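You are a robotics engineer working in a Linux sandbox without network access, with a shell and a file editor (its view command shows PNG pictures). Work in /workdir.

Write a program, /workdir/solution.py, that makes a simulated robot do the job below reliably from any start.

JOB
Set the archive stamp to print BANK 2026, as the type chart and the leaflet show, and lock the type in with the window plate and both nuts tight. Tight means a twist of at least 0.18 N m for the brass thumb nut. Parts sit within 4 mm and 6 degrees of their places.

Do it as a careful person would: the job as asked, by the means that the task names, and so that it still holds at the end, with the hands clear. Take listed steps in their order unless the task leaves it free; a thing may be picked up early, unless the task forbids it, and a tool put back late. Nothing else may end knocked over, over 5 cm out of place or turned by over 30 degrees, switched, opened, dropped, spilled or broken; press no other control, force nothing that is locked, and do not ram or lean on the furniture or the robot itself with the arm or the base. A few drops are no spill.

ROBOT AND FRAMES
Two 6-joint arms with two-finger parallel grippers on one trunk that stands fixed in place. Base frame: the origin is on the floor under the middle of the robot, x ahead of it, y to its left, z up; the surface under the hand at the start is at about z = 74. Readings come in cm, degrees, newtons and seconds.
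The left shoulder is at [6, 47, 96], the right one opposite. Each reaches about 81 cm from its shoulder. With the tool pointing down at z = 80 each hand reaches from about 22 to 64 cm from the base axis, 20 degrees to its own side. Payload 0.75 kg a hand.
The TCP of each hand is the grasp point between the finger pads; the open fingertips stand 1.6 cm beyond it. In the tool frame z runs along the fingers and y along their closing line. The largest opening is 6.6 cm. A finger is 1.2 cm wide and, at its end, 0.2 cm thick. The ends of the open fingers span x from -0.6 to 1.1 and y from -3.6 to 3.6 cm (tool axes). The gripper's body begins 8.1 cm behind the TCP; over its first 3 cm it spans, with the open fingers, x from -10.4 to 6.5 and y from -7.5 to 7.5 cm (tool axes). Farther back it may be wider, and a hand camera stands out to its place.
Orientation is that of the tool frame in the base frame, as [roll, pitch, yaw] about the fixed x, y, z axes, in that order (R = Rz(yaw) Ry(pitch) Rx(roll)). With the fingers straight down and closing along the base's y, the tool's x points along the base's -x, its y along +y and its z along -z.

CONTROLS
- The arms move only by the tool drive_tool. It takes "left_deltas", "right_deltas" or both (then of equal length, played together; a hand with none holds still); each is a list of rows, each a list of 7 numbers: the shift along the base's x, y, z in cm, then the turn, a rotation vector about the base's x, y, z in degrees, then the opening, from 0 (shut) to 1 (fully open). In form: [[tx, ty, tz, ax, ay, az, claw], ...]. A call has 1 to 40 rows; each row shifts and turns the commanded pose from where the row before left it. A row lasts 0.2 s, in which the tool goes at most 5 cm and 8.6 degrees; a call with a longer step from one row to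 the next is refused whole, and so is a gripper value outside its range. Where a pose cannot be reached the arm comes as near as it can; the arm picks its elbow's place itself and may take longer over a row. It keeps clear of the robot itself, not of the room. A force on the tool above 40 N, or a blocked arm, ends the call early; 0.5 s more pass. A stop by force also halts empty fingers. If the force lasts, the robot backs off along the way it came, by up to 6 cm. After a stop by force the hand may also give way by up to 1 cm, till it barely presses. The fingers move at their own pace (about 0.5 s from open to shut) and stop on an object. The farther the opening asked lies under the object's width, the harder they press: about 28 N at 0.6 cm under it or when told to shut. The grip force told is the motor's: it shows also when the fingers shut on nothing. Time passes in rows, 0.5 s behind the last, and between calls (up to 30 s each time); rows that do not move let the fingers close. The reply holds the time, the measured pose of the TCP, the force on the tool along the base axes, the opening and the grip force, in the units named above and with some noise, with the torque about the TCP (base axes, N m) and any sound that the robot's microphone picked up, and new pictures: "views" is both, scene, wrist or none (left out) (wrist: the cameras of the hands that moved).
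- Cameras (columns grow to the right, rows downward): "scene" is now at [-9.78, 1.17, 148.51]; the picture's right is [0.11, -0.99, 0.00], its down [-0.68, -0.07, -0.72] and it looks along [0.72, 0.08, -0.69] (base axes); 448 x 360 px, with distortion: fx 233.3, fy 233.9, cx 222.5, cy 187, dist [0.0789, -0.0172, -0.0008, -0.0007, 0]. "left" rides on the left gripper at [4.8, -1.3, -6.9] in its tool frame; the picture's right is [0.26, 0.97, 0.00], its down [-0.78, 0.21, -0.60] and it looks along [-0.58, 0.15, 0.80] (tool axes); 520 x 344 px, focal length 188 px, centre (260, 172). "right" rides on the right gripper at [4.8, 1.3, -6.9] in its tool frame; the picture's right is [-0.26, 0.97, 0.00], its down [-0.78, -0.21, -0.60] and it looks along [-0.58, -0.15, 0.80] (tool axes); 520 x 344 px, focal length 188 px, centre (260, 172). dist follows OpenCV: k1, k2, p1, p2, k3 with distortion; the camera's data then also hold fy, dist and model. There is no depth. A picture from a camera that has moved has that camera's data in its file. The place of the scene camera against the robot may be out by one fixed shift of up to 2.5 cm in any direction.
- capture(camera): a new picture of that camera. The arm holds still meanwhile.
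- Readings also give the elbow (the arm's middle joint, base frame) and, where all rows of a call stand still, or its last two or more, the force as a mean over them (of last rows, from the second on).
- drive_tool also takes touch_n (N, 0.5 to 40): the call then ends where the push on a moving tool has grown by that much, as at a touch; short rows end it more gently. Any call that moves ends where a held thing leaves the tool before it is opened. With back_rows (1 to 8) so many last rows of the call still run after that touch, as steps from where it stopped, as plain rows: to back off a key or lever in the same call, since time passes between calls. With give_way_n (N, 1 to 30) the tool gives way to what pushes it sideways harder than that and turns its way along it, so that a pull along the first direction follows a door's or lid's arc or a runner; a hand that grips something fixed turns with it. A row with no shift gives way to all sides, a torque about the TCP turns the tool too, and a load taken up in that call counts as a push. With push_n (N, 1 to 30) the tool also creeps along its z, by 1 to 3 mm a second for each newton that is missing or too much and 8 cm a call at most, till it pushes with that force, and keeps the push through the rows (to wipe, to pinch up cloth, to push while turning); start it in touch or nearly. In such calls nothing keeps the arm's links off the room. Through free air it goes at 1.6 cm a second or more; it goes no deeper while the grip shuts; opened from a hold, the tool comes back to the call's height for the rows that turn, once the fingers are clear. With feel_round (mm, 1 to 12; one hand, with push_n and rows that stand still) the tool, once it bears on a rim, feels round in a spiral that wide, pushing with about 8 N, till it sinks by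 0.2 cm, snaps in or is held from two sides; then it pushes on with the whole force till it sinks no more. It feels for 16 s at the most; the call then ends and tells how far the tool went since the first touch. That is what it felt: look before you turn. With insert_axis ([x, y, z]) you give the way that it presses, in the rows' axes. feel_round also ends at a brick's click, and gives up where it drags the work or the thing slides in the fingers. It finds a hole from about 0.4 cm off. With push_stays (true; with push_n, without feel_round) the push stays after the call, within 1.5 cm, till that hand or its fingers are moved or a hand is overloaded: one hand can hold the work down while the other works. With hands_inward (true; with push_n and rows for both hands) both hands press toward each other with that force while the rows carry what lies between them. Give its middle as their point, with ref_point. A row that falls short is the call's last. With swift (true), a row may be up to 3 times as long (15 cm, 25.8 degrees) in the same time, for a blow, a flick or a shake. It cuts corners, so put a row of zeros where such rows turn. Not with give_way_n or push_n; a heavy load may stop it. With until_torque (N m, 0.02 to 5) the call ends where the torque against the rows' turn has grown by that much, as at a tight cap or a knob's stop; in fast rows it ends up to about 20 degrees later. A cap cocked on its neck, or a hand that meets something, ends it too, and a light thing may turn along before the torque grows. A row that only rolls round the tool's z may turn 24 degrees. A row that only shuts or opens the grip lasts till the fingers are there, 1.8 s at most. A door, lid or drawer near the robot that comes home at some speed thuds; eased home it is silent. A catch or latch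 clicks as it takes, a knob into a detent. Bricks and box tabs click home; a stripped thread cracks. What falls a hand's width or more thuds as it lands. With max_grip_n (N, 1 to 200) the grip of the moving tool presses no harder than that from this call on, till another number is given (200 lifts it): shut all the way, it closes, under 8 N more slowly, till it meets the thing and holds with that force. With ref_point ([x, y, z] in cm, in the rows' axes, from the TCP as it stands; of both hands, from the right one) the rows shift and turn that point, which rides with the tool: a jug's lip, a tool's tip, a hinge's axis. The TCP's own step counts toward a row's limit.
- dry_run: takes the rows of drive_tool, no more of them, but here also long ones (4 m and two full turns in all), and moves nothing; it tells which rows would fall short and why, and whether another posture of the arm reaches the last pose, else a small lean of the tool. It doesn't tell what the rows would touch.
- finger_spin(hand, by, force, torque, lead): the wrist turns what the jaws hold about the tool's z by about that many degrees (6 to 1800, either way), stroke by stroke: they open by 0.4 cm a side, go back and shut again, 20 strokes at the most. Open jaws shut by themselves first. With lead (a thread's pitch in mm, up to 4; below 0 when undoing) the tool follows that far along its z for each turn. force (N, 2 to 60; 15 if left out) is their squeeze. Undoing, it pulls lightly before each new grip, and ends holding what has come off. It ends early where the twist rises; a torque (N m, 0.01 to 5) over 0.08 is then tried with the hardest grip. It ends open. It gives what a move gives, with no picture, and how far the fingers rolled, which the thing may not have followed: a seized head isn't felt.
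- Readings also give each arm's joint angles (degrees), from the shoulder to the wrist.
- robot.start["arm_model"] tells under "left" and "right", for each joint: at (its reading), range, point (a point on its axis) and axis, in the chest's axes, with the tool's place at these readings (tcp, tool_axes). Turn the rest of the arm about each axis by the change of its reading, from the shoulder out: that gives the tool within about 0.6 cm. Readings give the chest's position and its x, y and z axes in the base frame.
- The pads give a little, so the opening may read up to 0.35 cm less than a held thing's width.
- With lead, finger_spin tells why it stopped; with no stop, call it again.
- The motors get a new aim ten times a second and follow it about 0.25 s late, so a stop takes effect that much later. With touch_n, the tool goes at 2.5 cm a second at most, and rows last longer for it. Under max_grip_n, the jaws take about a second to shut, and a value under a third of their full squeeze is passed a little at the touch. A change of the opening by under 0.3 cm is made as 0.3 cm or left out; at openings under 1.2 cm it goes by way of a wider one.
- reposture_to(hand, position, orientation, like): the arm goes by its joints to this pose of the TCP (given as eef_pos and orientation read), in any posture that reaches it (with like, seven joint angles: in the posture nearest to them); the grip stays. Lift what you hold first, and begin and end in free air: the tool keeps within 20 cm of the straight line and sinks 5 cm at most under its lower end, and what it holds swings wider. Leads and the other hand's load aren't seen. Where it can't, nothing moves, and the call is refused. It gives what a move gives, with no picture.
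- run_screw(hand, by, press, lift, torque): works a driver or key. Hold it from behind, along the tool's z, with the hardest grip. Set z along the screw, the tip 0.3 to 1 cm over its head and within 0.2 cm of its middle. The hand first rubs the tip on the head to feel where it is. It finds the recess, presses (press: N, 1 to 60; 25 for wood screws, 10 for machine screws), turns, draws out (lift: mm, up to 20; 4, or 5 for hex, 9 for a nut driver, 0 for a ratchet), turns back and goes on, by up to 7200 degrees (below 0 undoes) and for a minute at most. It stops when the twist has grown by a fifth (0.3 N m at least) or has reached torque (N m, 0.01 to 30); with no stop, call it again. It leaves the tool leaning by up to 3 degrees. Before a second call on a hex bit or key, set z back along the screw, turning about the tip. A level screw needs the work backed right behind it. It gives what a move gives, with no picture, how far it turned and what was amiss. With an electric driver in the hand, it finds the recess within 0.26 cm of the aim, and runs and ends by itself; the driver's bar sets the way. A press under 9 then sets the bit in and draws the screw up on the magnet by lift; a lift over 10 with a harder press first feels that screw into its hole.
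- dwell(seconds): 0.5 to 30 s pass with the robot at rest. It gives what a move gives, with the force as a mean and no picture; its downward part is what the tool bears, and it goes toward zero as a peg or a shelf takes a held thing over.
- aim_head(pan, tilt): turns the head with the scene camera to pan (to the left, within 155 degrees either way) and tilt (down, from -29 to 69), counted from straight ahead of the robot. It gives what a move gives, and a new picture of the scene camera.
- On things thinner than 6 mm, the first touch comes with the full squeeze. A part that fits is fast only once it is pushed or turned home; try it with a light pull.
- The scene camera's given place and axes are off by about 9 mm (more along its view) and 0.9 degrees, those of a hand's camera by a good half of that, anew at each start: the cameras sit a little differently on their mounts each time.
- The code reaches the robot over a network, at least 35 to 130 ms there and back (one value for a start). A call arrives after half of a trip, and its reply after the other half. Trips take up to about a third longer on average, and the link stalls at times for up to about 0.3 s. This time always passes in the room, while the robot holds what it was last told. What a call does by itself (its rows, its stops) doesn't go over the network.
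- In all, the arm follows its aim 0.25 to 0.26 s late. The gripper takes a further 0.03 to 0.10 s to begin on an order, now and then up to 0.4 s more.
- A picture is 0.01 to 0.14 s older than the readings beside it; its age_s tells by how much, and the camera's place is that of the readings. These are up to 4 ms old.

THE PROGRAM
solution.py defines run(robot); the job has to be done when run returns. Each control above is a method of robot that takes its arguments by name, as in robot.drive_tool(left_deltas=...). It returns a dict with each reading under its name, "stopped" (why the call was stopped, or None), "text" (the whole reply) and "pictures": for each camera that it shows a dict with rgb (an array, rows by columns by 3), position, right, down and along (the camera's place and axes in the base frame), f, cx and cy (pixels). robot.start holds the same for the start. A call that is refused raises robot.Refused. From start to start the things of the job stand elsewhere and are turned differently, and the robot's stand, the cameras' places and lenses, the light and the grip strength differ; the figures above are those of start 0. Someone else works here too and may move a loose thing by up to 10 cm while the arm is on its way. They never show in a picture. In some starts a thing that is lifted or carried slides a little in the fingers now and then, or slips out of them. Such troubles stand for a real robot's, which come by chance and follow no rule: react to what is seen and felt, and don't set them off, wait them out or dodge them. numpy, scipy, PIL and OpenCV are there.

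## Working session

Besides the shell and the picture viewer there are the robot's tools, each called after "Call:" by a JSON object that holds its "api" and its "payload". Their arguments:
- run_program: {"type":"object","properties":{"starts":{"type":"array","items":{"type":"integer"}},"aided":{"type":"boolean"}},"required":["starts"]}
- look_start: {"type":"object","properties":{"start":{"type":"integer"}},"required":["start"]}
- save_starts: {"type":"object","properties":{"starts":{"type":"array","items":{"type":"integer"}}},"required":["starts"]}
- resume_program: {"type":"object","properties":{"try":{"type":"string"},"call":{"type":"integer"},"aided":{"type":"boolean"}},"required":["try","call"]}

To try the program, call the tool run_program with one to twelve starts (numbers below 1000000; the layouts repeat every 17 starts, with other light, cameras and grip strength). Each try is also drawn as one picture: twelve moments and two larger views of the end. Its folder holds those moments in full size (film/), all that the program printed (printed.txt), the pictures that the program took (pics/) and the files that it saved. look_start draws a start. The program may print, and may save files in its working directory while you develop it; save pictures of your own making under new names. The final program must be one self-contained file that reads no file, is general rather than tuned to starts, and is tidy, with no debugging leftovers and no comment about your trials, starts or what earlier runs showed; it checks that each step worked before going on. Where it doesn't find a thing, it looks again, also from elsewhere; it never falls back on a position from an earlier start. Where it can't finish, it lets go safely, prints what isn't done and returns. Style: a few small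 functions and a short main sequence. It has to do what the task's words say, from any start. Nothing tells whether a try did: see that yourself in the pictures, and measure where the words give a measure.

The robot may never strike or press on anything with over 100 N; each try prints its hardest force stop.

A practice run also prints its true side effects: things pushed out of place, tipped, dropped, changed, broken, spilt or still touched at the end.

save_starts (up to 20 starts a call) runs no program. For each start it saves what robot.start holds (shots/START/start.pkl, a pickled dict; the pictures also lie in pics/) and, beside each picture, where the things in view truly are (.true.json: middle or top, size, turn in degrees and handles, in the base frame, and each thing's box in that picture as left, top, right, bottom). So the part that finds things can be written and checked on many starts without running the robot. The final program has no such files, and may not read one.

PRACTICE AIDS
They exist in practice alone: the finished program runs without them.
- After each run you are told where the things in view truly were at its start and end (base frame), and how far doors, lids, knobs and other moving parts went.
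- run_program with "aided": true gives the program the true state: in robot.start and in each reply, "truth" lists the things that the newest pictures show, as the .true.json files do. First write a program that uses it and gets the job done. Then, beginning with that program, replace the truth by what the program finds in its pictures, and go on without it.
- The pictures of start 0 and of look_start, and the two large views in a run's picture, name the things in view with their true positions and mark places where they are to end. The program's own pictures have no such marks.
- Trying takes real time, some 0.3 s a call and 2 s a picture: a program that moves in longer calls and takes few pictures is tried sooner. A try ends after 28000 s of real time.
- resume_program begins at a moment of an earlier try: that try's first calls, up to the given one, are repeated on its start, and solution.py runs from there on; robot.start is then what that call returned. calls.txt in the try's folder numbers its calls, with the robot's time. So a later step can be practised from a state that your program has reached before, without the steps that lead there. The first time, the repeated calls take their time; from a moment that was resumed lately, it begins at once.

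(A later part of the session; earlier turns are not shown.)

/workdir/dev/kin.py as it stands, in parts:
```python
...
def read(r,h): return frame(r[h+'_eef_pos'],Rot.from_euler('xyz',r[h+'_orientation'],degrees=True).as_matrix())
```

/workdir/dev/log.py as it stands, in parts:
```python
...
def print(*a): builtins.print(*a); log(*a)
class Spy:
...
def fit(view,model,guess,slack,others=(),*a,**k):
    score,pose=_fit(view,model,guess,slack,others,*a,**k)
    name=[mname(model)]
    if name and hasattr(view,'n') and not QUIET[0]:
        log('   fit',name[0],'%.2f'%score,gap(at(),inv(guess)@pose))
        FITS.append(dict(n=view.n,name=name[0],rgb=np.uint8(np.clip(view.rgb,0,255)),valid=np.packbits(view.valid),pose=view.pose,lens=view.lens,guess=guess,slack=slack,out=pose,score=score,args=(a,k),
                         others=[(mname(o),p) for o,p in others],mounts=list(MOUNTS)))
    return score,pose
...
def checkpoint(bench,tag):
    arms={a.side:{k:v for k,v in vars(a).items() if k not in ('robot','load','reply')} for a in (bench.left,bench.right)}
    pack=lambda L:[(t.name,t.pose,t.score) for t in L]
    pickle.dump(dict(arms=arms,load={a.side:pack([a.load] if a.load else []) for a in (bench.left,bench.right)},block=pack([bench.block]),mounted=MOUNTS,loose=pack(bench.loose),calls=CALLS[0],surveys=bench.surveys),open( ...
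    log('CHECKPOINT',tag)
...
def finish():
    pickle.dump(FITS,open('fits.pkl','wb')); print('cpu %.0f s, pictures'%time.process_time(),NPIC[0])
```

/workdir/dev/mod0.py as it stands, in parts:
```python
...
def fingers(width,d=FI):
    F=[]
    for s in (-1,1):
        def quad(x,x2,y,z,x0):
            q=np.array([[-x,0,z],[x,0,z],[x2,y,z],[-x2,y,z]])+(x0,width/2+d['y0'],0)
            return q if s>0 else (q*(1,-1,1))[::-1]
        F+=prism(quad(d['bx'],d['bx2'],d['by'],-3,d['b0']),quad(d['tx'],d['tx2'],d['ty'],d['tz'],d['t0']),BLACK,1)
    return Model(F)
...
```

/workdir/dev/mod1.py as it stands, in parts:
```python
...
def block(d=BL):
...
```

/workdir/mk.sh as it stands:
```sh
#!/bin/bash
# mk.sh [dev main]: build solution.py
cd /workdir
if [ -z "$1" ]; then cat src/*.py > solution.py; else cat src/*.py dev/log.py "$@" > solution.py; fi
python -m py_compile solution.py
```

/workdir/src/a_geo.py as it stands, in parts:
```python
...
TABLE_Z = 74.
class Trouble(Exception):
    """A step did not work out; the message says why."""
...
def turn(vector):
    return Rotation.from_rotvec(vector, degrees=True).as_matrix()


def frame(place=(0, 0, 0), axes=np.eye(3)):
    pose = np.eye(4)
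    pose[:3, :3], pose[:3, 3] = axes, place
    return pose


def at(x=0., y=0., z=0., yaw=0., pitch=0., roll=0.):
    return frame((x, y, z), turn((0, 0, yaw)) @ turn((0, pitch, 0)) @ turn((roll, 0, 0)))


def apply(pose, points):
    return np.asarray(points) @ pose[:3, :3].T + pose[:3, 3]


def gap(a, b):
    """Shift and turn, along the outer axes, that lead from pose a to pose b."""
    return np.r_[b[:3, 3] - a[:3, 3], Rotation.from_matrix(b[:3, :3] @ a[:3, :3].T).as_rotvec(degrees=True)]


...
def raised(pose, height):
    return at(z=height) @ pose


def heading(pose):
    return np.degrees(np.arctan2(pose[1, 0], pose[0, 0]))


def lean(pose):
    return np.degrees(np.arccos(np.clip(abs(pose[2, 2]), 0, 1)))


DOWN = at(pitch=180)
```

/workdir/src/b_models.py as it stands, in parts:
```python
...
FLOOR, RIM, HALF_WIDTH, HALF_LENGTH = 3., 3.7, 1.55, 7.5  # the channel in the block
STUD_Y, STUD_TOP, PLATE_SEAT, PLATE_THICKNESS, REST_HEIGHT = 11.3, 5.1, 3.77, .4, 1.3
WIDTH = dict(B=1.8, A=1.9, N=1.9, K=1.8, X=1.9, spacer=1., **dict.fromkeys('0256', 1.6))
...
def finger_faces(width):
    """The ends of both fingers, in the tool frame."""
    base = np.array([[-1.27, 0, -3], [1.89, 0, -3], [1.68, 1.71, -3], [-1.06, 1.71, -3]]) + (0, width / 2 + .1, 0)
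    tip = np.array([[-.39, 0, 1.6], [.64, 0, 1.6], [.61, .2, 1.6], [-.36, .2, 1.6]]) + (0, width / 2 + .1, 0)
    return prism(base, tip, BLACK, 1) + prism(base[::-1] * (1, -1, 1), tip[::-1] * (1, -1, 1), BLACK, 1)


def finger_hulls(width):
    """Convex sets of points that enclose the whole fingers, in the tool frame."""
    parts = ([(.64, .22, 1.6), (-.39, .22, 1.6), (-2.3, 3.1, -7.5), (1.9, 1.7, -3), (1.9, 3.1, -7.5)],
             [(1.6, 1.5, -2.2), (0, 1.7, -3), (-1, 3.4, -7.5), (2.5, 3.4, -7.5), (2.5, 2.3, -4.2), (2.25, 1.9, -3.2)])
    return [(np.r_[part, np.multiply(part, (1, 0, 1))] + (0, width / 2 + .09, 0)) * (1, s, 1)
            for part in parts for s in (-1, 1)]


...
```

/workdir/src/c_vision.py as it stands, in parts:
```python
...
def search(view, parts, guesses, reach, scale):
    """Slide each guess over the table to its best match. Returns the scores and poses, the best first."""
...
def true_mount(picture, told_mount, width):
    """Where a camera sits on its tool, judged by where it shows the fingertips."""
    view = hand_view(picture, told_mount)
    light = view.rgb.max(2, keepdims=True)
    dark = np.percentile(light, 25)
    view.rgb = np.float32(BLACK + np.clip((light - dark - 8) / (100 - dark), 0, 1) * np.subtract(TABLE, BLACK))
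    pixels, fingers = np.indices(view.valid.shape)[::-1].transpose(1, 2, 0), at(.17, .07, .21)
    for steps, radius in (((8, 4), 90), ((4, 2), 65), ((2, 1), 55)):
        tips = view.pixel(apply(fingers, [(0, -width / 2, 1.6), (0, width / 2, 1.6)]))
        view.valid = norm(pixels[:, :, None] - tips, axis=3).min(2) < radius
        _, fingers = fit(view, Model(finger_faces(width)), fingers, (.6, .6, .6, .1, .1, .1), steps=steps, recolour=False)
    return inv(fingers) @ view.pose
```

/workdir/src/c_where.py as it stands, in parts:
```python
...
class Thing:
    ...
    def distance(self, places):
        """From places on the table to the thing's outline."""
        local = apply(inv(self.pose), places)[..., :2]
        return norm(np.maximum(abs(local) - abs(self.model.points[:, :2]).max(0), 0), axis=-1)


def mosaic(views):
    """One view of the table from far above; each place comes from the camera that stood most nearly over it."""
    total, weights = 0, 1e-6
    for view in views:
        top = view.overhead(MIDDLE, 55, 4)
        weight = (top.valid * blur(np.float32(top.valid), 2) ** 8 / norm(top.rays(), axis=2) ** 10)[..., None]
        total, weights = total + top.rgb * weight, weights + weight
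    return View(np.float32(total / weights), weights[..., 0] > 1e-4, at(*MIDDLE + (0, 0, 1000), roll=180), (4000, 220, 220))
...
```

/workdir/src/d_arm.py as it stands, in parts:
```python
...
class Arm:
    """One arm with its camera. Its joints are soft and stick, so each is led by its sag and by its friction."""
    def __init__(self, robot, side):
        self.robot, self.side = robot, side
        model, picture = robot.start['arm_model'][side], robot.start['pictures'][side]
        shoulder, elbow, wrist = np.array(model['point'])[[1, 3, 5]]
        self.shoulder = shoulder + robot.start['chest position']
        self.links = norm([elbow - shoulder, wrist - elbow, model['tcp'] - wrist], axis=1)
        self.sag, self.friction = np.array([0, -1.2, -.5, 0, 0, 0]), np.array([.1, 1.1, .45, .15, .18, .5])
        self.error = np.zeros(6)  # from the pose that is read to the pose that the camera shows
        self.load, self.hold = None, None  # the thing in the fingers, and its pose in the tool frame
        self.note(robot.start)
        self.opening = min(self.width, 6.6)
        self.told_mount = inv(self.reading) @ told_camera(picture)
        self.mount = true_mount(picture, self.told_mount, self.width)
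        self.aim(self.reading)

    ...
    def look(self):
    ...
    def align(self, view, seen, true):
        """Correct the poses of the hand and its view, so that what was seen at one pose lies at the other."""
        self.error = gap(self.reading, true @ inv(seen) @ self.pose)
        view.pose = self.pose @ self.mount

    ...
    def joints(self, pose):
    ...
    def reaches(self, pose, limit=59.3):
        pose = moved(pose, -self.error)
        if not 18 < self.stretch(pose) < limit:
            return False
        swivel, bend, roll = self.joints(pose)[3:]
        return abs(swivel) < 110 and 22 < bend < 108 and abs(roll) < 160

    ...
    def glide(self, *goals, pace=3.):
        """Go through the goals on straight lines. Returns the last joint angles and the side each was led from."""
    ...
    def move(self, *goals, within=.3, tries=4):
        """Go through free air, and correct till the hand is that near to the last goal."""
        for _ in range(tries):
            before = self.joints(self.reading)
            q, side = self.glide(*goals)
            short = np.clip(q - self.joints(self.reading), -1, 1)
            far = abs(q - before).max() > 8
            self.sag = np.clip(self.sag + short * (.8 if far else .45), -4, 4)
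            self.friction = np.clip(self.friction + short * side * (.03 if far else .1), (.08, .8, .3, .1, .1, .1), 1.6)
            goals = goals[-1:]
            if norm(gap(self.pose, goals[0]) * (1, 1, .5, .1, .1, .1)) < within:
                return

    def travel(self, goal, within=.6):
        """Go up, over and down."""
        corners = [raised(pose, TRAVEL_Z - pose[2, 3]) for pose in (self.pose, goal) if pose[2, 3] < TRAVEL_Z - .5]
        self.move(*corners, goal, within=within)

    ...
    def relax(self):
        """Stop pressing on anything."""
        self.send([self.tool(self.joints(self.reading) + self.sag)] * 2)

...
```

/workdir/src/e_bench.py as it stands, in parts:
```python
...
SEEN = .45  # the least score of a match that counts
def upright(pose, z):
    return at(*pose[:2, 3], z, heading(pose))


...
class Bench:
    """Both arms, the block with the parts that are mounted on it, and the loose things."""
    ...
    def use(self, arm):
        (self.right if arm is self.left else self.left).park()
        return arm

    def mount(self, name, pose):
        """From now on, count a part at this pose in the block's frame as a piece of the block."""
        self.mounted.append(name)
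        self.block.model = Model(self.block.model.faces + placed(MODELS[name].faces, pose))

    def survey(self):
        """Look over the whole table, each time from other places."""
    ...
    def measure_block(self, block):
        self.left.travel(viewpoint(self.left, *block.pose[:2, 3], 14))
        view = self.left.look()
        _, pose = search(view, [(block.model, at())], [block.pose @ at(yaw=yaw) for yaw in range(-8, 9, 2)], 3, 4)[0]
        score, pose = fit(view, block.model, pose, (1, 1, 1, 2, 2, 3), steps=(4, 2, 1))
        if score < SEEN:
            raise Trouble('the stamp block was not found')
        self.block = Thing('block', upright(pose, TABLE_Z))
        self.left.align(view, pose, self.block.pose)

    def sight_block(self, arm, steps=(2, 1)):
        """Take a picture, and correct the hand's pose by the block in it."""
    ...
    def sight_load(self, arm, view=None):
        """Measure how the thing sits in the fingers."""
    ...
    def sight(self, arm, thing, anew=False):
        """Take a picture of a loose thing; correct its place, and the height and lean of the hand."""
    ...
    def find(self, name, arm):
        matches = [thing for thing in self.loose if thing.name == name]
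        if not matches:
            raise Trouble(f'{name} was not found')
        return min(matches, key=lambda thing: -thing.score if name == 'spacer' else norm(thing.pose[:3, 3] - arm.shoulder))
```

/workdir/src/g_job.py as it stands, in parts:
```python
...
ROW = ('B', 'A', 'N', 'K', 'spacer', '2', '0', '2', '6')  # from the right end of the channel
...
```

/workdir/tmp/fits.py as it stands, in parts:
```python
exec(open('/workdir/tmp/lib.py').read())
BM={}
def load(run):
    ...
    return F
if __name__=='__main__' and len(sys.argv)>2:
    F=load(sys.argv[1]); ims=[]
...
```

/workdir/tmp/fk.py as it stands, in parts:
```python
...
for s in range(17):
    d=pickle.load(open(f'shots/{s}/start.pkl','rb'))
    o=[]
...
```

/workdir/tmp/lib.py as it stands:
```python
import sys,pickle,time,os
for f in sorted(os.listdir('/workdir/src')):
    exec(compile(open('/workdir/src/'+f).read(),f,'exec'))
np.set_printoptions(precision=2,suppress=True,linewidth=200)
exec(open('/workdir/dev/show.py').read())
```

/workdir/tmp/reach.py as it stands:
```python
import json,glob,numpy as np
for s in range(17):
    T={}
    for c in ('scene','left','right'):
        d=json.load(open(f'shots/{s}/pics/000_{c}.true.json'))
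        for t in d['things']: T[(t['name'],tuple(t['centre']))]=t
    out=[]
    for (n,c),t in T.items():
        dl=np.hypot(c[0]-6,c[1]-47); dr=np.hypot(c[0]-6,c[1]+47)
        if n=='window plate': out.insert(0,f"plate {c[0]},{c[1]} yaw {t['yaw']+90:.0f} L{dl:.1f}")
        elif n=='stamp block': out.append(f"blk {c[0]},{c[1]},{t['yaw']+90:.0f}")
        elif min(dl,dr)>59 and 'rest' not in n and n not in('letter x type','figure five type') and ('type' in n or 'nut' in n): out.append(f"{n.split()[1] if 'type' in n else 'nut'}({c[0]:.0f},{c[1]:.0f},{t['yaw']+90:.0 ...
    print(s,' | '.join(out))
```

```bash
cd /workdir && python tmp/reach.py; python - <<'E'
import re,glob,numpy as np
for f in sorted(glob.glob('runs/009*/dev.txt')):
    prev=None;out=[]
    for l in open(f):
        m=re.search(r' ([lr]) to \[(.*?)\] off \[(.*?)\]',l)
        if m:
            g=m.group(2);o=np.array(m.group(3).split(),float);n=np.linalg.norm(o*(1,1,.5,.1,.1,.1))
            if prev==g: out[-1].append(round(n,2))
            else: out.append([round(n,2)])
            prev=g
    print(f,[[float(x) for x in o] for o in out if len(o)>3 or (len(o)>1 and max(o[1:])>.5)])
E
cat shots/0/pics/000_scene.true.json | head -c 1200; grep -n " to \[" runs/009_start6/dev.txt | tail -8 | cut -c1-200
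```

```text
0 plate 60.1,26.6 yaw -14 L57.8 | nut(54,-2,156) L69 R66 | blk 45.0,10.0,0
1 plate 56.0,35.7 yaw 1 L51.3 | two(55,-3,13) L70 R66 | nut(61,2,211) L71 R73 | nut(58,-12,184) L79 R62 | blk 45.0,10.0,0
2 plate 57.8,29.5 yaw 4 L54.7 | nut(64,-6,211) L79 R70 | nut(57,-8,211) L75 R65 | blk 45.0,10.0,0
3 plate 59.9,25.0 yaw 6 L58.2 | k(61,-10,-39) L79 R66 | nut(56,-5,170) L72 R65 | nut(62,-22,145) L89 R62 | blk 45.0,10.0,0
4 plate 60.1,33.8 yaw -1 L55.7 | two(56,-4,-21) L72 R66 | six(54,-10,-11) L75 R61 | nut(62,-5,155) L76 R69 | nut(58,-18,207) L83 R60 | blk 45.0,10.0,0
5 plate 60.3,38.4 yaw 0 L55.0 | a(54,-12,-16) L76 R60 | six(52,-2,-3) L67 R64 | nut(60,-12,158) L80 R64 | nut(66,-19,181) L89 R67 | blk 45.0,10.0,0
6 plate 58.9,36.3 yaw 5 L54.0 | a(56,1,-2) L68 R69 | nut(62,-4,161) L76 R71 | nut(56,-14,157) L79 R60 | blk 45.0,10.0,0
7 plate 60.7,27.0 yaw -6 L58.2 | nut(58,-2,204) L71 R69 | blk 45.0,10.0,0
8 plate 57.2,34.7 yaw 8 L52.7 | nought(60,18,39) L62 R85 | six(55,-4,-30) L71 R65 | nut(56,-13,165) L78 R61 | blk 45.0,10.0,0
9 plate 60.6,26.2 yaw 2 L58.4 | nut(59,-4,175) L74 R68 | nut(67,-10,146) L84 R71 | blk 45.0,10.0,0
10 plate 56.0,25.1 yaw -4 L54.6 | nut(53,0,199) L66 R66 | blk 45.0,10.0,0
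11 plate 56.7,33.7 yaw -6 L52.4 | nut(54,-4,200) L70 R64 | nut(68,-12,216) L86 R71 | blk 45.0,10.0,0
12 plate 61.0,25.3 yaw 17 L59.1 | k(60,-18,22) L85 R61 | six(56,-10,-11) L76 R62 | nut(62,-6,208) L77 R69 | blk 45.0,10.0,0
13 plate 57.6,39.4 yaw -11 L52.2 | six(52,-5,-31) L69 R62 | nut(56,-10,178) L76 R62 | blk 45.0,10.0,0
14 plate 59.4,35.7 yaw -7 L54.6 | k(58,-14,1) L80 R62 | six(53,-11,-22) L75 R60 | nut(58,-5,148) L73 R67 | nut(59,-18,157) L84 R60 | blk 45.0,10.0,0
15 plate 61.8,27.8 yaw -10 L59.0 | six(54,-5,29) L70 R64 | nut(54,0,211) L67 R67 | nut(58,-19,174) L84 R59 | blk 45.0,10.0,0
16 plate 57.7,32.9 yaw 5 L53.6 | nut(60,-9,155) L78 R66 | nut(61,-16,203) L84 R63 | blk 45.0,10.0,0
runs/009_start1/dev.txt [[1.03, 0.56], [0.48, 0.72, 0.4, 0.19], [0.58, 0.91, 1.16, 0.74]]
runs/009_start2/dev.txt []
runs/009_start6/dev.txt [[1.21, 1.24, 1.78, 2.41]]
runs/009_start9/dev.txt [[0.87, 0.6, 0.45], [0.6, 0.57, 0.37, 0.13]]
{"time_s": 0.0, "things": [{"name": "letter b type", "centre": [50.2, 38.0, 75.3], "size": [1.8, 3.0, 2.6], "yaw": -105.0, "tilt": 0, "foot_top_z": [74.0, 76.6], "box": [144, 208, 153, 218]}, {"name": "letter a type", "centre": [35.6, -12.0, 75.3], "size": [1.9, 3.0, 2.6], "yaw": -72.0, "tilt": 0, "foot_top_z": [74.0, 76.6], "box": [275, 249, 284, 260]}, {"name": "letter n type", "centre": [33.3, 39.6, 75.3], "size": [1.9, 3.0, 2.6], "yaw": -97.0, "tilt": 0, "foot_top_z": [74.0, 76.6], "box": [123, 245, 134, 257]}, {"name": "letter k type", "centre": [38.4, -25.5, 75.3], "size": [1.8, 3.0, 2.6], "yaw": -108.0, "tilt": 0, "foot_top_z": [74.0, 76.6], "box": [315, 245, 324, 257]}, {"name": "type spacer", "centre": [44.0, 31.1, 75.0], "size": [1.0, 3.0, 2.0], "yaw": -105.0, "tilt": 0, "foot_top_z": [74.0, 76.0], "box": [159, 223, 165, 232]}, {"name": "figure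 two type", "centre": [41.5, -15.4, 75.3], "size": [1.6, 3.0, 2.6], "yaw": -112.0, "tilt": 0, "foot_top_z": [74.0, 76.6], "box": [284, 235, 291, 246]}, {"name": "figure nought type", "centre": [49.9, 29.3, 75.3], "size": [1.6, 3.0, 2.6], "yaw": -77.0, "tilt": 0, "foot_top_z": [74.0, 76.6], "box": [168, 210, 173, 219]}, {"name": "fig132:[76]   l to [44.51 3.53 79.46] off [0.06 -0.03 0.36 -0.06 -0.18 0.10] w 2.11 F [1.6, 0.4, 10.2]
137:[80]   l to [44.63 3.78 84.11] off [0.03 0.07 -0.26 -0.00 -0.11 0.40] w 3.5 F [-1.8, 1.9, -7.5]
143:[82]   l to [56.14 7.14 81.59] off [-0.29 -0.04 -0.24 0.48 0.76 -0.37] w 3.8 F [-2.1, 1.3, 4.8]
147:[84]   l to [56.55 4.01 78.91] off [-0.01 -0.06 0.03 -0.08 -0.15 -0.34] w 3.8 F [-23.6, 12.6, 3.9]
150:[86]   l to [56.46 1.49 76.57] off [-0.18 1.09 1.00 0.08 -0.09 0.22] w 3.8 F [-19.3, 11.6, 5.1]
151:[87]   l to [56.46 1.49 76.57] off [-0.92 0.79 0.42 0.89 0.60 -0.48] w 3.8 F [-23.2, 13.3, 5.5]
152:[88]   l to [56.46 1.49 76.57] off [-1.45 0.99 -0.26 1.87 1.80 -0.98] w 3.8 F [-22.0, 13.3, 6.9]
153:[89]   l to [56.46 1.49 76.57] off [-2.00 1.19 -0.92 2.81 2.96 -1.19] w 3.8 F [-21.0, 12.8, 5.3]
```

```bash
cd /workdir && cat runs/019_start1/printed.txt runs/019_start9/printed.txt | cut -c1-200; grep -n "error" runs/019_start1/dev.txt | cut -c1-120; head -c 2500 runs/017_start1/calls.txt | tail -c 600; cat dev/show.py
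```

```text
left -135 0.70 stud seen off [-0.28 0.07 0.22] in tool [-0.12 0.26 -0.22] [0.74 -1.21 -0.05] lean 0.2
left -45 0.83 stud seen off [-0.03 0.00 -0.00] in tool [0.03 0.01 0.00] [0.07 -0.03 -0.03] lean 0.1
left 45 0.76 stud seen off [-0.13 -0.30 0.03] in tool [-0.27 -0.19 -0.03] [0.30 1.10 0.00] lean 0.1
left 135 0.74 stud seen off [-0.35 -0.23 -0.01] in tool [-0.39 0.15 0.01] [1.20 2.05 0.10] lean 0.0
  mean in tool [-0.19 0.06 -0.06] mount [0.57 1.00 -0.88 0.24 0.07 -0.34]
right -135 0.53 stud seen off [-0.07 -0.10 0.16] in tool [-0.07 0.10 -0.16] [-1.08 -1.90 0.37] lean 1.7
right -45 0.71 stud seen off [-0.01 -0.02 -0.04] in tool [0.02 0.01 0.04] [0.17 0.81 -0.16] lean 1.5
right 45 0.68 stud seen off [0.18 -0.18 -0.01] in tool [-0.17 -0.18 0.02] [0.38 1.23 0.19] lean 1.7
right 135 0.71 stud seen off [0.04 -0.31 0.15] in tool [-0.31 0.04 -0.15] [0.45 0.97 -0.05] lean 2.0
  mean in tool [-0.13 -0.01 -0.06] mount [-0.46 -0.31 0.01 -0.07 0.03 0.01]
cpu 15 s, pictures 33
left -135 0.70 stud seen off [-0.05 0.22 0.18] in tool [-0.22 0.00 -0.18] [0.11 -1.41 0.06] lean 0.3
left -45 0.82 stud seen off [0.00 -0.01 0.01] in tool [-0.00 -0.01 -0.01] [0.01 -0.06 -0.93] lean 0.6
left 45 0.69 stud seen off [-0.27 -0.05 0.05] in tool [0.01 -0.28 -0.04] [0.39 -0.27 -0.61] lean 0.7
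left 135 0.69 stud seen off [-0.26 0.16 -0.02] in tool [-0.22 -0.21 0.03] [0.57 0.86 -0.57] lean 0.7
  mean in tool [-0.11 -0.12 -0.05] mount [-0.53 0.23 0.25 0.16 0.03 -0.16]
right -135 0.58 stud seen off [0.00 -0.07 -0.12] in tool [-0.00 0.07 0.12] [-0.01 -0.12 0.54] lean 1.9
right -45 0.64 stud seen off [0.04 0.00 -0.04] in tool [0.00 -0.04 0.04] [0.06 0.15 -0.92] lean 1.7
right 45 0.70 stud seen off [0.06 -0.00 -0.01] in tool [-0.06 -0.01 0.01] [-0.02 -0.48 -0.05] lean 1.3
right 135 0.73 stud seen off [0.15 -0.11 0.26] in tool [-0.12 0.15 -0.26] [0.98 0.30 -0.96] lean 1.9
  mean in tool [-0.05 0.04 -0.02] mount [0.06 -0.47 -0.58 -0.19 0.08 0.18]
cpu 14 s, pictures 33
87:[46]    error l [0.11 -0.18 -0.40 0.77 0.46 0.00]
90:[48]    error l [0.53 -0.18 -0.33 1.10 0.98 -0.06]
94:[51]    error l [0.47 -0.16 -0.27 1.01 1.21 -0.13]
112:[63]    error r [-0.14 0.27 -0.48 -2.07 -1.11 -2.05]
118:[68]    error r [-0.35 0.30 -0.49 -2.70 -2.05 -2.02]
ive_tool
97 129.9 s drive_tool
98 131.2 s drive_tool
99 131.3 s capture
100 137.1 s drive_tool
101 137.3 s capture
102 138.9 s drive_tool
103 138.9 s capture
104 140.5 s drive_tool
105 142.0 s drive_tool
106 143.6 s drive_tool
107 145.2 s drive_tool
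108 146.7 s drive_tool
109 147.9 s drive_tool
110 147.9 s capture
111 149.3 s drive_tool
112 151.0 s drive_tool
113 152.4 s drive_tool
114 152.4 s capture
115 158.4 s drive_tool
116 163.1 s drive_tool
117 164.3 s drive_tool
118 164.3 s capture
119 165.9 s drive_tool
120 165.9 s capture
121 167.7 s drive_tool
122 169.1 s drive_tool
123 170.4 s drivedef overlay(view,bodies,s=2):
    ids,_=view.draw(bodies,s)
    im=cv2.resize(np.clip(view.rgb*1.2,0,255).astype(np.uint8)[...,::-1],None,fx=s,fy=s,interpolation=cv2.INTER_CUBIC)
    e=(ids!=np.roll(ids,1,0))|(ids!=np.roll(ids,1,1)); im[e]=im[e]*.4+np.array([0,150,0])
    bad=cv2.resize((~view.valid).astype(np.uint8),None,fx=s,fy=s,interpolation=0)>0; im[bad]=im[bad]*.7+(40,0,40)
    return im
def sheet(ims,out,W=1600):
    h=max(i.shape[0] for i in ims); w=max(i.shape[1] for i in ims)
    nc=max(1,min(len(ims),W//w)); nr=-(-len(ims)//nc); M=np.zeros((nr*h,nc*w,3),np.uint8)
    for k,i in enumerate(ims): M[k//nc*h:k//nc*h+i.shape[0],k%nc*w:k%nc*w+i.shape[1]]=i
    cv2.imwrite(out,M)
```

```bash
cd /workdir && cp -r src src_v1 && python - <<'E'
import re
def sub(f,a,b,n=1):
    s=open(f).read(); assert s.count(a)>=1,(f,a); open(f,'w').write(s.replace(a,b) if n==0 else s.replace(a,b,n))
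f='src/b_models.py'
sub(f,"[[-1.27, 0, -3], [1.89, 0, -3], [1.68, 1.71, -3], [-1.06, 1.71, -3]]","[[-1.16, 0, -3], [2, 0, -3], [1.79, 1.71, -3], [-.95, 1.71, -3]]")
sub(f,"[[-.39, 0, 1.6], [.64, 0, 1.6], [.61, .2, 1.6], [-.36, .2, 1.6]]","[[-.28, 0, 1.6], [.75, 0, 1.6], [.72, .2, 1.6], [-.25, .2, 1.6]]")
sub(f,"[(.64, .22, 1.6), (-.39, .22, 1.6), (-2.3, 3.1, -7.5), (1.9, 1.7, -3), (1.9, 3.1, -7.5)]","[(.75, .22, 1.6), (-.28, .22, 1.6), (-2.2, 3.1, -7.5), (2, 1.7, -3), (2, 3.1, -7.5)]")
sub(f,"[(1.6, 1.5, -2.2), (0, 1.7, -3), (-1, 3.4, -7.5), (2.5, 3.4, -7.5), (2.5, 2.3, -4.2), (2.25, 1.9, -3.2)]","[(1.7, 1.5, -2.2), (.1, 1.7, -3), (-.9, 3.4, -7.5), (2.6, 3.4, -7.5), (2.6, 2.3, -4.2), (2.35, 1.9, -3.2)]")
sub('src/c_vision.py',"at(.17, .07, .21)","at(.06, .07, .21)")
f='src/d_arm.py'
sub(f,'''        for _ in range(tries):
            before = self.joints(self.reading)
''','''        learnt = self.sag, self.friction
        for count in range(tries):
            before = self.joints(self.reading)
''')
sub(f,'''            if norm(gap(self.pose, goals[0]) * (1, 1, .5, .1, .1, .1)) < within:
                return
''','''            miss = norm(gap(self.pose, goals[0]) * (1, 1, .5, .1, .1, .1))
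            if miss < within:
                return
            if count and miss > within + 1:
                self.sag, self.friction = learnt
                self.relax()
                raise Trouble(f'the {self.side} hand is held back')
''')
E
cat > src/f_handle.py <<'E'


# ---------------------------------------------------------------- taking things and putting them down

def grip_pose(thing, yaw, tilt=0):
    """A pose of the tool, in the frame of the thing, that holds it. At yaw 0 the fingers close along its y."""
    pad_height = {'nut': .95, 'plate': .3, 'spacer': 1.75}.get(thing.name, 1.9)
    off_centre = 2.5 * (thing.name == 'plate')  # so that the camera sees an end of the window from above
    return at(z=pad_height, yaw=yaw) @ at(-off_centre, pitch=tilt) @ at(.1, 0, 1) @ DOWN


def span(thing, grip):
    """How wide the thing is between the fingers."""
    if thing.name in WIDTH:
        return 2.2 if abs(grip[0, 1]) > .7 else WIDTH[thing.name]
    return 2.6 if thing.name == 'nut' else 4.6


def hand_outline(opening):
    """Points on the outside of the fingers, the gripper's body and the camera, in the tool frame."""
    edges = [((x0, s * (opening / 2 + .3), 1.6), (x1, s * (opening / 2 + 1.8), -3))
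             for s in (-1, 1) for x0, x1 in ((-.3, -1.2), (.75, 2))]
    edges += [((x, -7.5, -8.1), (x, 7.5, -8.1)) for x in (-10.4, -5, 2, 6.5)] + [((7.5, -3.5, -6), (7.5, 3.5, -6))]
    return np.concatenate([np.linspace(a, b, 10) for a, b in edges])


def is_free(bench, thing, pose, opening):
    """Whether the hand at that pose keeps clear of the table and of all other things."""
    points = apply(pose, hand_outline(opening))
    others = [other for other in (bench.block, *bench.loose) if other is not thing]
    return points[:, 2].min() > TABLE_Z and not any(
        ((other.distance(points) < .3) & (points[:, 2] < other.points[:, 2].max() + .3)).any() for other in others)


def can_take(bench, arm, thing, pose, grip):
    tool = pose @ grip
    return (arm.reaches(tool) and arm.reaches(tool @ at(z=-7), 60) and arm.reaches(raised(tool, 6), 60)
            and is_free(bench, thing, tool, span(thing, grip) + 1.4))


def grasp(arm, thing, tool):
    """Go down to that pose, shut the fingers, which square the thing up between them, and lift it."""
    arm.move(tool @ at(z=-2), tool, within=.15)
    arm.grip(0)
    grip = inv(thing.pose) @ arm.pose
    if not -.5 < arm.width - span(thing, grip) < .25:
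        raise Trouble(f'the fingers missed {thing.name}')
    skew = (np.degrees(np.arctan2(grip[1, 1], grip[0, 1])) + 45) % 90 - 45
    arm.load, arm.hold = thing, inv(grip) @ at(yaw=skew)
    arm.hold[1, 3] = 0
    arm.move(raised(arm.pose, 3.5), within=1)


def take(bench, arm, thing, grip):
    def tool():
        """A round thing keeps the heading that the grip was chosen for."""
        return at(*thing.pose[:3, 3], planned if thing.name == 'nut' else heading(thing.pose)) @ grip

    planned = heading(thing.pose)
    bench.use(arm).opening = min(span(thing, grip) + 1.6, 6.6)
    arm.travel(tool() @ at(z=-7.5))
    bench.sight(arm, thing, anew=True)
    arm.move(tool() @ at(z=-3.5))
    bench.sight(arm, thing)
    bench.loose.remove(thing)
    grasp(arm, thing, tool())


def press_down(arm, pose, depth=.5):
    """Lower the load to a pose and on, till something bears it. Returns how far above the pose it stays."""
    for count in (1, 2, 3):
        arm.glide(raised(pose, -depth * count) @ inv(arm.hold), pace=1)
        above = (arm.pose @ arm.hold)[2, 3] - pose[2, 3]
        if above > .3 - depth * count:
            break
    return above


def let_go(arm, room=1.4):
    arm.relax()
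    thing, thing.pose = arm.load, arm.pose @ arm.hold
    arm.load = None
    arm.grip(min(arm.width + room, 6.6))
    arm.move(arm.pose @ at(z=-4), within=1)
    return thing


def put_down(bench, arm, pose):
    arm.travel(raised(pose, 1.5) @ inv(arm.hold), within=.4)
    bench.sight_load(arm)
    press_down(arm, pose)
    thing = let_go(arm, 1.8)
    thing.pose = upright(thing.pose, TABLE_Z)
    bench.loose.append(thing)


def free_poses(bench, thing):
    """Places on the table with room round them, those in front of the block first."""
    places = np.array([(x, y, TABLE_Z) for x in range(27, 61, 2) for y in range(-31, 50, 2)], float)
    room = np.min([other.distance(places) for other in (bench.block, *bench.loose) if other is not thing], 0)
    places = places[room > 4]
    places = places[np.argsort(norm(places[:, :2] - (33, 1), axis=1))[:25]]
    return [at(*place, yaw) for place in places for yaw in sorted(range(-180, 180, 15), key=abs)]


def relay(bench, thing, arm, wanted):
    """Set the thing down at a place from which that arm can take it with one of the wanted grips."""
    def awkwardness(helper, yaw, tilt):
        swivel, _, roll = helper.joints(thing.pose @ grip_pose(thing, yaw, tilt))[3:]
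        return abs(tilt) + abs((yaw + 45) % 90 - 45) * (thing.name != 'nut') + abs(swivel) / 10 + abs(roll) / 20

    yaws = range(0, 360, 15) if thing.name == 'nut' else [yaw + skew for yaw in range(0, 360, 90) for skew in (-16, -8, 0, 8, 16)]
    ways = [(helper, yaw, tilt) for helper in (bench.right, bench.left) for yaw in yaws for tilt in range(-44, 45, 4)]
    targets = [pose for pose in free_poses(bench, thing) if any(arm.reaches(pose @ grip, 58.5) for grip in wanted)]
    for helper, yaw, tilt in sorted(ways, key=lambda way: awkwardness(*way)):
        if can_take(bench, helper, thing, thing.pose, grip_pose(thing, yaw, tilt)):
            squared = grip_pose(thing, yaw if thing.name == 'nut' else round(yaw / 90) * 90, tilt)
            for pose in targets:
                if can_take(bench, helper, thing, pose, squared):
                    take(bench, helper, thing, grip_pose(thing, yaw, tilt))
                    return put_down(bench, helper, at(*pose[:3, 3], heading(pose @ squared @ helper.hold)))
    raise Trouble(f'{thing.name} is out of reach')


def fetch(bench, name, arm, yaws):
    """Get the thing upright into that hand, with the tool turned against it by one of the yaws."""
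    if arm.load:
        return
    thing = bench.find(name, arm)
    wanted = [grip_pose(thing, yaw) for yaw in yaws]
    for _ in range(3):
        for grip in wanted:
            if can_take(bench, arm, thing, thing.pose, grip):
                return take(bench, arm, thing, at(y=.3 * (name == 'spacer')) @ grip)
        relay(bench, thing, arm, wanted)
    raise Trouble(f'{name} could not be brought into reach')
E
cat > tmp/plan.py <<'E'
exec(open('/workdir/tmp/lib.py').read())
import json
NAMES={'letter b type':'B','letter a type':'A','letter n type':'N','letter k type':'K','letter x type':'X','type spacer':'spacer','figure two type':'2','figure nought type':'0','figure six type':'6','figure five type':'5','brass thumb nut':'nut','window plate':'plate','stamp block':'block'}
def world(s):
    T={}
    for c in ('scene','left','right'):
        for t in json.load(open(f'shots/{s}/pics/000_{c}.true.json'))['things']: T[(t['name'],tuple(t['centre']))]=t
    return [Thing(NAMES[n],at(c[0],c[1],74+1.3*(n=='window plate'),t['yaw']+90),1) for (n,c),t in T.items() if n in NAMES]
def fake_arm(side,st):
    a=Arm.__new__(Arm); a.side=side; model=st['arm_model'][side]
    sh,el,wr=np.array(model['point'])[[1,3,5]]; a.shoulder=sh+st['chest position']; a.links=norm([el-sh,wr-el,model['tcp']-wr],axis=1); a.error=np.zeros(6); a.load=None
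    return a
def take(bench,arm,thing,grip):
    tool=thing.pose@grip; g=grip
    skew=(np.degrees(np.arctan2(g[1,1],g[0,1]))+45)%90-45
    arm.hold=inv(g)@at(yaw=skew); arm.load=thing; bench.loose.remove(thing)
    if lean(tool)>.5 or (abs(skew)>.5 and thing.name!='nut'): OUT.append('%s %s tilt %.0f%s skew %.0f q %s'%(thing.name,arm.side[0],lean(tool),'v' if tool[2,0]<0 else '^',skew,np.round(arm.joints(tool)[3:]).astype(int)))
    elif arm.side=='right': OUT.append(thing.name+' r')
def put_down(bench,arm,pose):
    arm.load.pose=pose; bench.loose.append(arm.load); arm.load=None
if __name__=='__main__':
  for s in range(17):
    st=pickle.load(open(f'shots/{s}/start.pkl','rb')); b=Bench.__new__(Bench); b.left,b.right=fake_arm('left',st),fake_arm('right',st)
    W=world(s); b.block=[t for t in W if t.name=='block'][0]; b.loose=[t for t in W if t.name!='block']; OUT=[]; t0=time.time()
    for n,arm,y in [(n,b.left,[-90]) for n in (*ROW,'plate')]+[('nut',b.right,range(-180,180,15)),('nut',b.left,range(-180,180,15))]:
        try: fetch(b,n,arm,y)
        except Trouble as e: OUT.append('!!'+str(e))
        arm.load=None
    print(s,'%.0fs'%(time.time()-t0),' | '.join(OUT))
E
python tmp/plan.py
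```

```text
0 1s A r | K r | 2 r | 6 r | nut r | nut r tilt 24v skew -0 q [ 13  51 -32]
1 1s K r | 2 r tilt 24^ skew -0 q [ -16   55 -141] | 6 r | nut r tilt 12v skew 30 q [ 0 61  0] | nut r | !!nut is out of reach
2 1s K r | 2 r | 6 r | nut r tilt 16v skew -0 q [-2 60  8] | nut r | nut r tilt 36v skew -0 q [-5 34  8]
3 1s A r | K r tilt 24v skew 0 q [ 10  51 -24] | 2 r | nut r tilt 8v skew -30 q [ 0 67 -2] | nut r | nut r tilt 20v skew -45 q [-3 52  7]
4 1s A r | K r | 2 r tilt 24v skew 0 q [ 15  56 -39] | 6 r tilt 8v skew 0 q [  6  70 -45] | nut r tilt 4v skew -0 q [ 0 71  2] | nut r | nut r tilt 32v skew -15 q [ 12  43 -22]
5 1s A r tilt 4v skew 0 q [  3  74 -39] | K r | 2 r | 6 r tilt 20^ skew 8 q [ -16   62 -131] | nut r tilt 16v skew -30 q [ 2 58 -7] | nut r | nut r tilt 24v skew 30 q [ 4 48 -9]
6 2s A r tilt 40v skew -8 q [ 37  49 -63] | K r | 2 r | 6 r | nut r tilt 4v skew -30 q [ 0 71 -4] | nut r | nut r tilt 36v skew -30 q [ 4 37 -7]
7 1s A r | K r | 2 r | 6 r | nut r | nut r tilt 28v skew 30 q [  9  48 -19]
8 1s K r | 0 l tilt 8v skew -0 q [-3 71 25] | 2 r | 6 r tilt 20v skew 0 q [  9  55 -25] | nut r | nut r tilt 4v skew -45 q [ 0 73  5]
9 1s K r | 2 r | 6 r | nut r tilt 28v skew -45 q [ 1 44 -2] | nut r | nut r tilt 40v skew -30 q [-8 30 11]
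10 1s A r | K r | 2 r | 6 r | nut r | nut r tilt 32^ skew -15 q [ -30   53 -118]
11 1s K r | 2 r | 6 r | nut r tilt 16v skew -0 q [-7 61 27] | nut r | nut r tilt 36v skew -0 q [  8  36 -13]
12 1s A r | K r tilt 8v skew 0 q [-1 67  7] | 2 r | 6 r tilt 12v skew 0 q [  9  68 -48] | nut r | nut r tilt 32v skew 15 q [  7  39 -12]
13 1s K r | 2 r | 6 r tilt 20v skew 8 q [-20  72  77] | nut r | nut r tilt 8v skew -45 q [ 1 69 -8]
14 2s A r | K r tilt 12v skew 0 q [-7 65 36] | 2 r | 6 r tilt 4v skew 0 q [  2  72 -32] | nut r tilt 4v skew -45 q [ 0 71  7] | nut r | nut r tilt 24v skew -15 q [ 2 50 -6]
15 1s A r | K r | 2 r | 6 r tilt 16v skew 0 q [-4 58 16] | nut r | nut r tilt 40v skew -30 q [ 41  54 -75]
16 1s A r | K r | 2 r | 6 r | nut r tilt 12v skew -0 q [-2 63  7] | nut r | nut r tilt 20v skew -30 q [ 0 56  0]
```

```bash
cd /workdir && python - <<'E'
import pickle,numpy as np
st=pickle.load(open('shots/1/start.pkl','rb')); m=st['arm_model']['left']
print(m['range'],m['at']); p=np.array(m['point']); print(np.linalg.norm(p[3]-p[1]),np.linalg.norm(p[5]-p[3]),np.linalg.norm(m['tcp']-p[5]))
E
sed -n 138,156p runs/009_start6/dev.txt | cut -c1-200; ls runs/009_start6/film | head -20
```

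```text
[[-175.0, 175.0], [-104.0, 70.0], [0.0, 0.0], [2.0, 178.0], [-175.0, 175.0], [-105.0, 126.0], [-175.0, 175.0]] [24.65, -6.24, 0.0, 108.17, 0.04, 78.6, 24.48]
30.586098149322673 29.992440714286662 19.980763248684973
[81]    fit block 0.56 [-0.12 0.17 0.32 0.05 0.11 -0.31]
[81]    error l [-0.08 -0.49 -0.88 0.88 -0.71 0.11]
[81]    fit B 0.94 [0.01 -0.03 -0.12 0.38 2.78 0.40]
[81] SET B -0.14 0.94 [0.01 -0.03 -0.12 0.30 2.79 0.40]
[81] CHECKPOINT 1
[82]   l to [56.14 7.14 81.59] off [-0.29 -0.04 -0.24 0.48 0.76 -0.37] w 3.8 F [-2.1, 1.3, 4.8]
[83]    recognise A 0.74 [56.51 0.64 74.38] -1
[83]    fit A 0.91 [0.01 0.02 0.38 -0.06 1.35 0.66]
[83]    error l [-0.24 -0.50 -1.28 0.92 -2.06 0.12]
[84]   l to [56.55 4.01 78.91] off [-0.01 -0.06 0.03 -0.08 -0.15 -0.34] w 3.8 F [-23.6, 12.6, 3.9]
[85]    fit A 0.90 [-0.07 0.08 -0.05 0.12 0.35 -0.49]
[85]    error l [-0.28 -0.49 -1.24 0.80 -2.42 0.13]
[86]   l to [56.46 1.49 76.57] off [-0.18 1.09 1.00 0.08 -0.09 0.22] w 3.8 F [-19.3, 11.6, 5.1]
[87]   l to [56.46 1.49 76.57] off [-0.92 0.79 0.42 0.89 0.60 -0.48] w 3.8 F [-23.2, 13.3, 5.5]
[88]   l to [56.46 1.49 76.57] off [-1.45 0.99 -0.26 1.87 1.80 -0.98] w 3.8 F [-22.0, 13.3, 6.9]
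[89]   l to [56.46 1.49 76.57] off [-2.00 1.19 -0.92 2.81 2.96 -1.19] w 3.8 F [-21.0, 12.8, 5.3]
[90]    grip 0 0.0
[90] Traceback (most recent call last):
  File "solution.py", line 937, in run
00_0s.png
01_12s.png
02_19s.png
03_32s.png
04_44s.png
05_62s.png
06_72s.png
07_84s.png
08_96s.png
09_108s.png
10_114s.png
11_123s.png
```

View /workdir/runs/009_start6/film/11_123s.png

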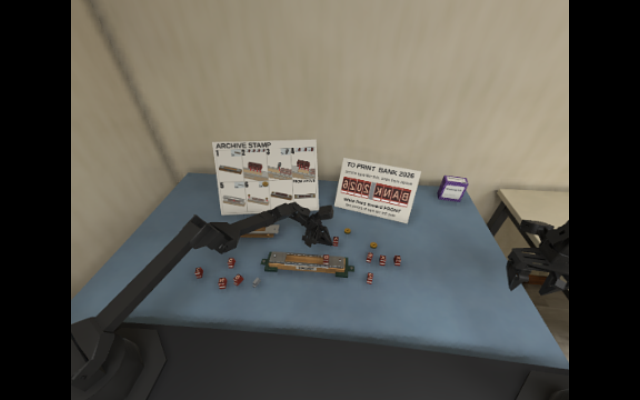

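```bash
cd /workdir && python - <<'E'
def sub(f,a,b,n=1):
    s=open(f).read(); assert s.count(a)>=1,(f,a); open(f,'w').write(s.replace(a,b,n))
sub('src/c_where.py','''axis=-1)


def mosaic''','''axis=-1)

    def blocks(self, points, margin=.3):
        """Whether a point lies within the outline of what stands higher than it."""
        local, own = apply(inv(self.pose), points)[:, None], self.model.points
        beyond = (own[:, 2:] > local[..., 2:] - margin) & (abs(own[:, :2]) > abs(local[..., :2]) - margin)
        return beyond.any(1).all(1).any()


def mosaic''')
sub('src/f_handle.py','''    return points[:, 2].min() > TABLE_Z and not any(
        ((other.distance(points) < .3) & (points[:, 2] < other.points[:, 2].max() + .3)).any() for other in others)''','''    return points[:, 2].min() > TABLE_Z and not any(other.blocks(points) for other in others)''')
E
cat > src/g_job.py <<'E'


# ---------------------------------------------------------------- the job

ROW = ('B', 'A', 'N', 'K', 'spacer', '2', '0', '2', '6')  # from the right end of the channel


def hover(bench, arm, pose, height):
    """Bring the load to just over its place on the block, measuring both on the way."""
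    arm.travel(raised(pose, height + 2.3) @ inv(arm.hold))
    bench.sight_load(arm, bench.sight_block(arm, (8, 4, 2, 1)))
    arm.move(raised(pose, height) @ inv(arm.hold), within=.15)
    bench.sight_load(arm, bench.sight_block(arm))


def leave_seated(bench, arm, place):
    """Let go of a part and check that it lies at that place on the block; if not, take it up again."""
    seat, grip = bench.block.pose @ place, inv(arm.hold)
    thing = let_go(arm)
    view = bench.sight_block(arm)
    guesses = [seat, thing.pose] + [seat @ at(x, 0, .35, pitch=pitch) for x in (-.3, .3) for pitch in (-13, 13)]
    score, thing.pose = max((fit(view, thing.model, guess, (.2, .3, .2, 2, 2, 2), [bench.block.body]) for guess in guesses),
                            key=lambda match: match[0])
    print('SET', thing.name, '%.2f' % score, gap(seat, thing.pose))
    if score < SEEN:
        raise Trouble(f'{thing.name} is not to be seen on the block')
    if norm(gap(seat, thing.pose) / (.4, .5, .35, 8, 8, 8), np.inf) > 1:
        grasp(arm, thing, upright(thing.pose, thing.pose[2, 3]) @ grip)
        raise Trouble(f'{thing.name} did not lie in its place')
    bench.mount(thing.name, place)


def set_type(bench, name):
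    """Dip the front edge of the foot into the channel, draw it against the wall, straighten up and slide it home."""
    arm, half, depth = bench.left, WIDTH[name] / 2, RIM - FLOOR
    start = sum(WIDTH[other] for other in bench.mounted) - HALF_LENGTH
    aside = min(.4, HALF_LENGTH - start - 2 * half - .2)

    def piece(x, y, z, tilt):
        return bench.block.pose @ at(x - HALF_WIDTH, start + half + y, FLOOR + z, pitch=-tilt, roll=-2) @ at(1.5)

    fetch(bench, name, arm, [-90])
    hover(bench, arm, piece(.4, .5, depth, 10), .6)
    for way in ((.4, aside, depth + .4, 10), (.4, aside, -.25, 10), (-.35, aside, -.25, 10), (-.35, aside, -.25, 0), (0, -.4, -.1, 0)):
        arm.glide(piece(*way) @ inv(arm.hold), pace=.5)
    above = press_down(arm, piece(0, -.3, 0, 0))
    print('  above %.2f' % above)
    if above > .4:
        raise Trouble(f'{name} does not go into the channel')
    leave_seated(bench, arm, at(0, start + half, FLOOR))


def set_plate(bench):
    """Hook a corner of the window over the end of the row, draw it against the row, level the plate and press it down."""
    arm, top = bench.left, FLOOR + 2.55 - PLATE_SEAT

    def plate(x, y, z, pitch=0, roll=0):
        return bench.block.pose @ at(x - 1.1, y + HALF_LENGTH, PLATE_SEAT + z, 0, pitch, roll) @ at(1.1, -HALF_LENGTH)

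    hook = ((.35, .3, top + .4, 9, -1.5), (.35, .3, top - .4, 9, -1.5), (.3, -.35, top - .4, 9, -1.5), (.3, -.2, top - .4, 9),
            (-.3, -.2, top - .4, 9), (-.3, -.1, top - .6), (-.1, .2, top - .8), (-.1, .45, top - 1), (0, 0, top - 1.5), (-.1, .1, -.4))
    fetch(bench, 'plate', arm, [-90])
    hover(bench, arm, plate(.35, .3, top, 9, -1.5), .7)
    for way in hook:
        arm.glide(plate(*way) @ inv(arm.hold), pace=.5)
    for x, y in ((0, 0), (0, .6), (0, -.6), (.35, -.6), (.35, .6), (-.35, .6), (-.35, -.6)):
        arm.glide(plate(x, y, -1) @ inv(arm.hold), pace=.5)
        print('  plate', gap(plate(0, 0, 0), arm.pose @ arm.hold))
        if gap(plate(0, 0, 0), arm.pose @ arm.hold)[2] < .35:
            return leave_seated(bench, arm, at(z=PLATE_SEAT))
    raise Trouble('the plate does not go down over the type and the studs')


def start_nut(bench, arm, stud):
    """Press a nut onto the end of the stud and turn it in by half a turn."""
    bearing = np.degrees(np.arctan2(*(stud[:3, 3] - arm.shoulder)[1::-1]))
    fetch(bench, 'nut', arm, sorted(range(-180, 180, 15), key=abs))
    tools = [at(*stud[:3, 3], bearing, -tilt) @ at(0, 0, 2, 45) @ DOWN for tilt in np.arange(0, 12, .5)]
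    tool = next((tool for tool in tools if arm.reaches(tool, 59.7)), tools[-1])
    pose = frame(stud[:3, 3], (tool @ arm.hold)[:3, :3])
    hover(bench, arm, pose, .7)
    arm.move(frame(raised(stud, .4)[:3, 3] - tool[:3, :3] @ arm.hold[:3, 3], tool[:3, :3]), within=.1)
    arm.glide(raised(arm.pose, -1.6), pace=.5)
    print('  pressed', gap(stud, arm.pose @ arm.hold))
    turned = arm.roll(160, 12, until_torque=.15) + 45
    print('  turned', turned, gap(stud, arm.pose @ arm.hold))
    nut, nut.pose = arm.load, raised(stud, -.3 - turned / 3600)
    arm.relax()
    arm.load = None
    return nut


def regrip_nut(bench, arm, nut, angle=-160):
    """Open the fingers, turn them back to that angle and shut them round the middle of the nut."""
    arm.grip(3.8)
    arm.roll(angle)
    for _ in range(3):
        view = arm.look()
        score, seen = fit(view, nut.model, nut.pose, (.3, .3, .02, .3, .3, .1), [bench.block.body])
        if score < SEEN:
            raise Trouble('the nut is not on its stud')
        arm.align(view, frame(seen[:3, 3]), frame(nut.pose[:3, 3]))
        goal = frame(nut.pose[:3, 3] - arm.pose[:3, :3] @ (.05, 0, 1.95), arm.pose[:3, :3])
        print('   nut %.2f' % score, gap(nut.pose, seen)[:3], gap(arm.pose, goal)[:3])
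        if norm(gap(arm.pose, goal)[:3]) < .16:
            break
        arm.move(goal, within=.1)
    arm.grip(0)
    if not 2.1 < arm.width < 2.8:
        raise Trouble('the fingers missed the nut')
E
cat > dev/r1.py <<'E'
def truth(arm,y):
    if 'now' not in TRUTH: return
    arm.look()
    t=min((t for t in TRUTH['now'] if 'nut' in t['name']),key=lambda t:abs(t['centre'][1]-y)+abs(t['centre'][0]-45)); print('   true',t['centre'],t['yaw'],t['tilt'],t['foot_top_z'])
def nut_test(bench,arm,side):
    stud=bench.block.pose@at(0,side*STUD_Y,STUD_TOP)
    nut=start_nut(bench,arm,stud); truth(arm,stud[1,3])
    for k in range(9):
        regrip_nut(bench,arm,nut)
        q=arm.roll(160,23 if k<4 else 10,until_torque=.15); print('stroke',k,q,arm.reply[arm.side+'_torque'],gap(nut.pose,arm.pose)[:3]); truth(arm,stud[1,3])
        nut.pose=raised(nut.pose,-(q+160)/3600)
        if q<150: break
    regrip_nut(bench,arm,nut,-45)
    checkpoint(bench,'seat%d'%side)
    arm.grip(3.8); arm.move(raised(arm.pose,5),within=1)
def run(robot):
    robot=Spy(robot)
    try:
        bench=Bench(robot); bench.survey(); checkpoint(bench,'0')
        print(' '.join('%s:%.2f'%(t.name,t.score) for t in bench.loose))
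        for k,name in enumerate(ROW):
            set_type(bench,name); checkpoint(bench,k+1)
        set_plate(bench); checkpoint(bench,'p')
        nut_test(bench,bench.right,-1); checkpoint(bench,'n')
        nut_test(bench,bench.left,1)
    except Exception: print(traceback.format_exc())
    finish()
E
./mk.sh dev/r1.py && python tmp/plan.py | grep -E "^(1|6|9|10|15) "
```

```text
1 1s K r | 2 r tilt 24v skew 0 q [-15  56  39] | 6 r | nut r tilt 12v skew 30 q [ 0 61  0] | nut r | nut l tilt 36v skew 15 q [-5 36  9]
6 2s A r tilt 40v skew -8 q [ 37  49 -63] | K r | 2 r | 6 r | nut r tilt 4v skew -30 q [ 0 71 -4] | nut r | nut r tilt 36v skew -30 q [ 4 37 -7]
9 1s K r | 2 r | 6 r | nut r tilt 28v skew -45 q [ 1 44 -2] | nut r | nut r tilt 40v skew -30 q [-8 30 11]
10 1s A r | K r | 2 r | 6 r | nut r | nut r tilt 24v skew 30 q [ 3 48 -6]
15 1s A r | K r | 2 r | 6 r tilt 16v skew 0 q [-4 58 16] | nut r | nut r tilt 24v skew 15 q [ 1 50 -2]
```

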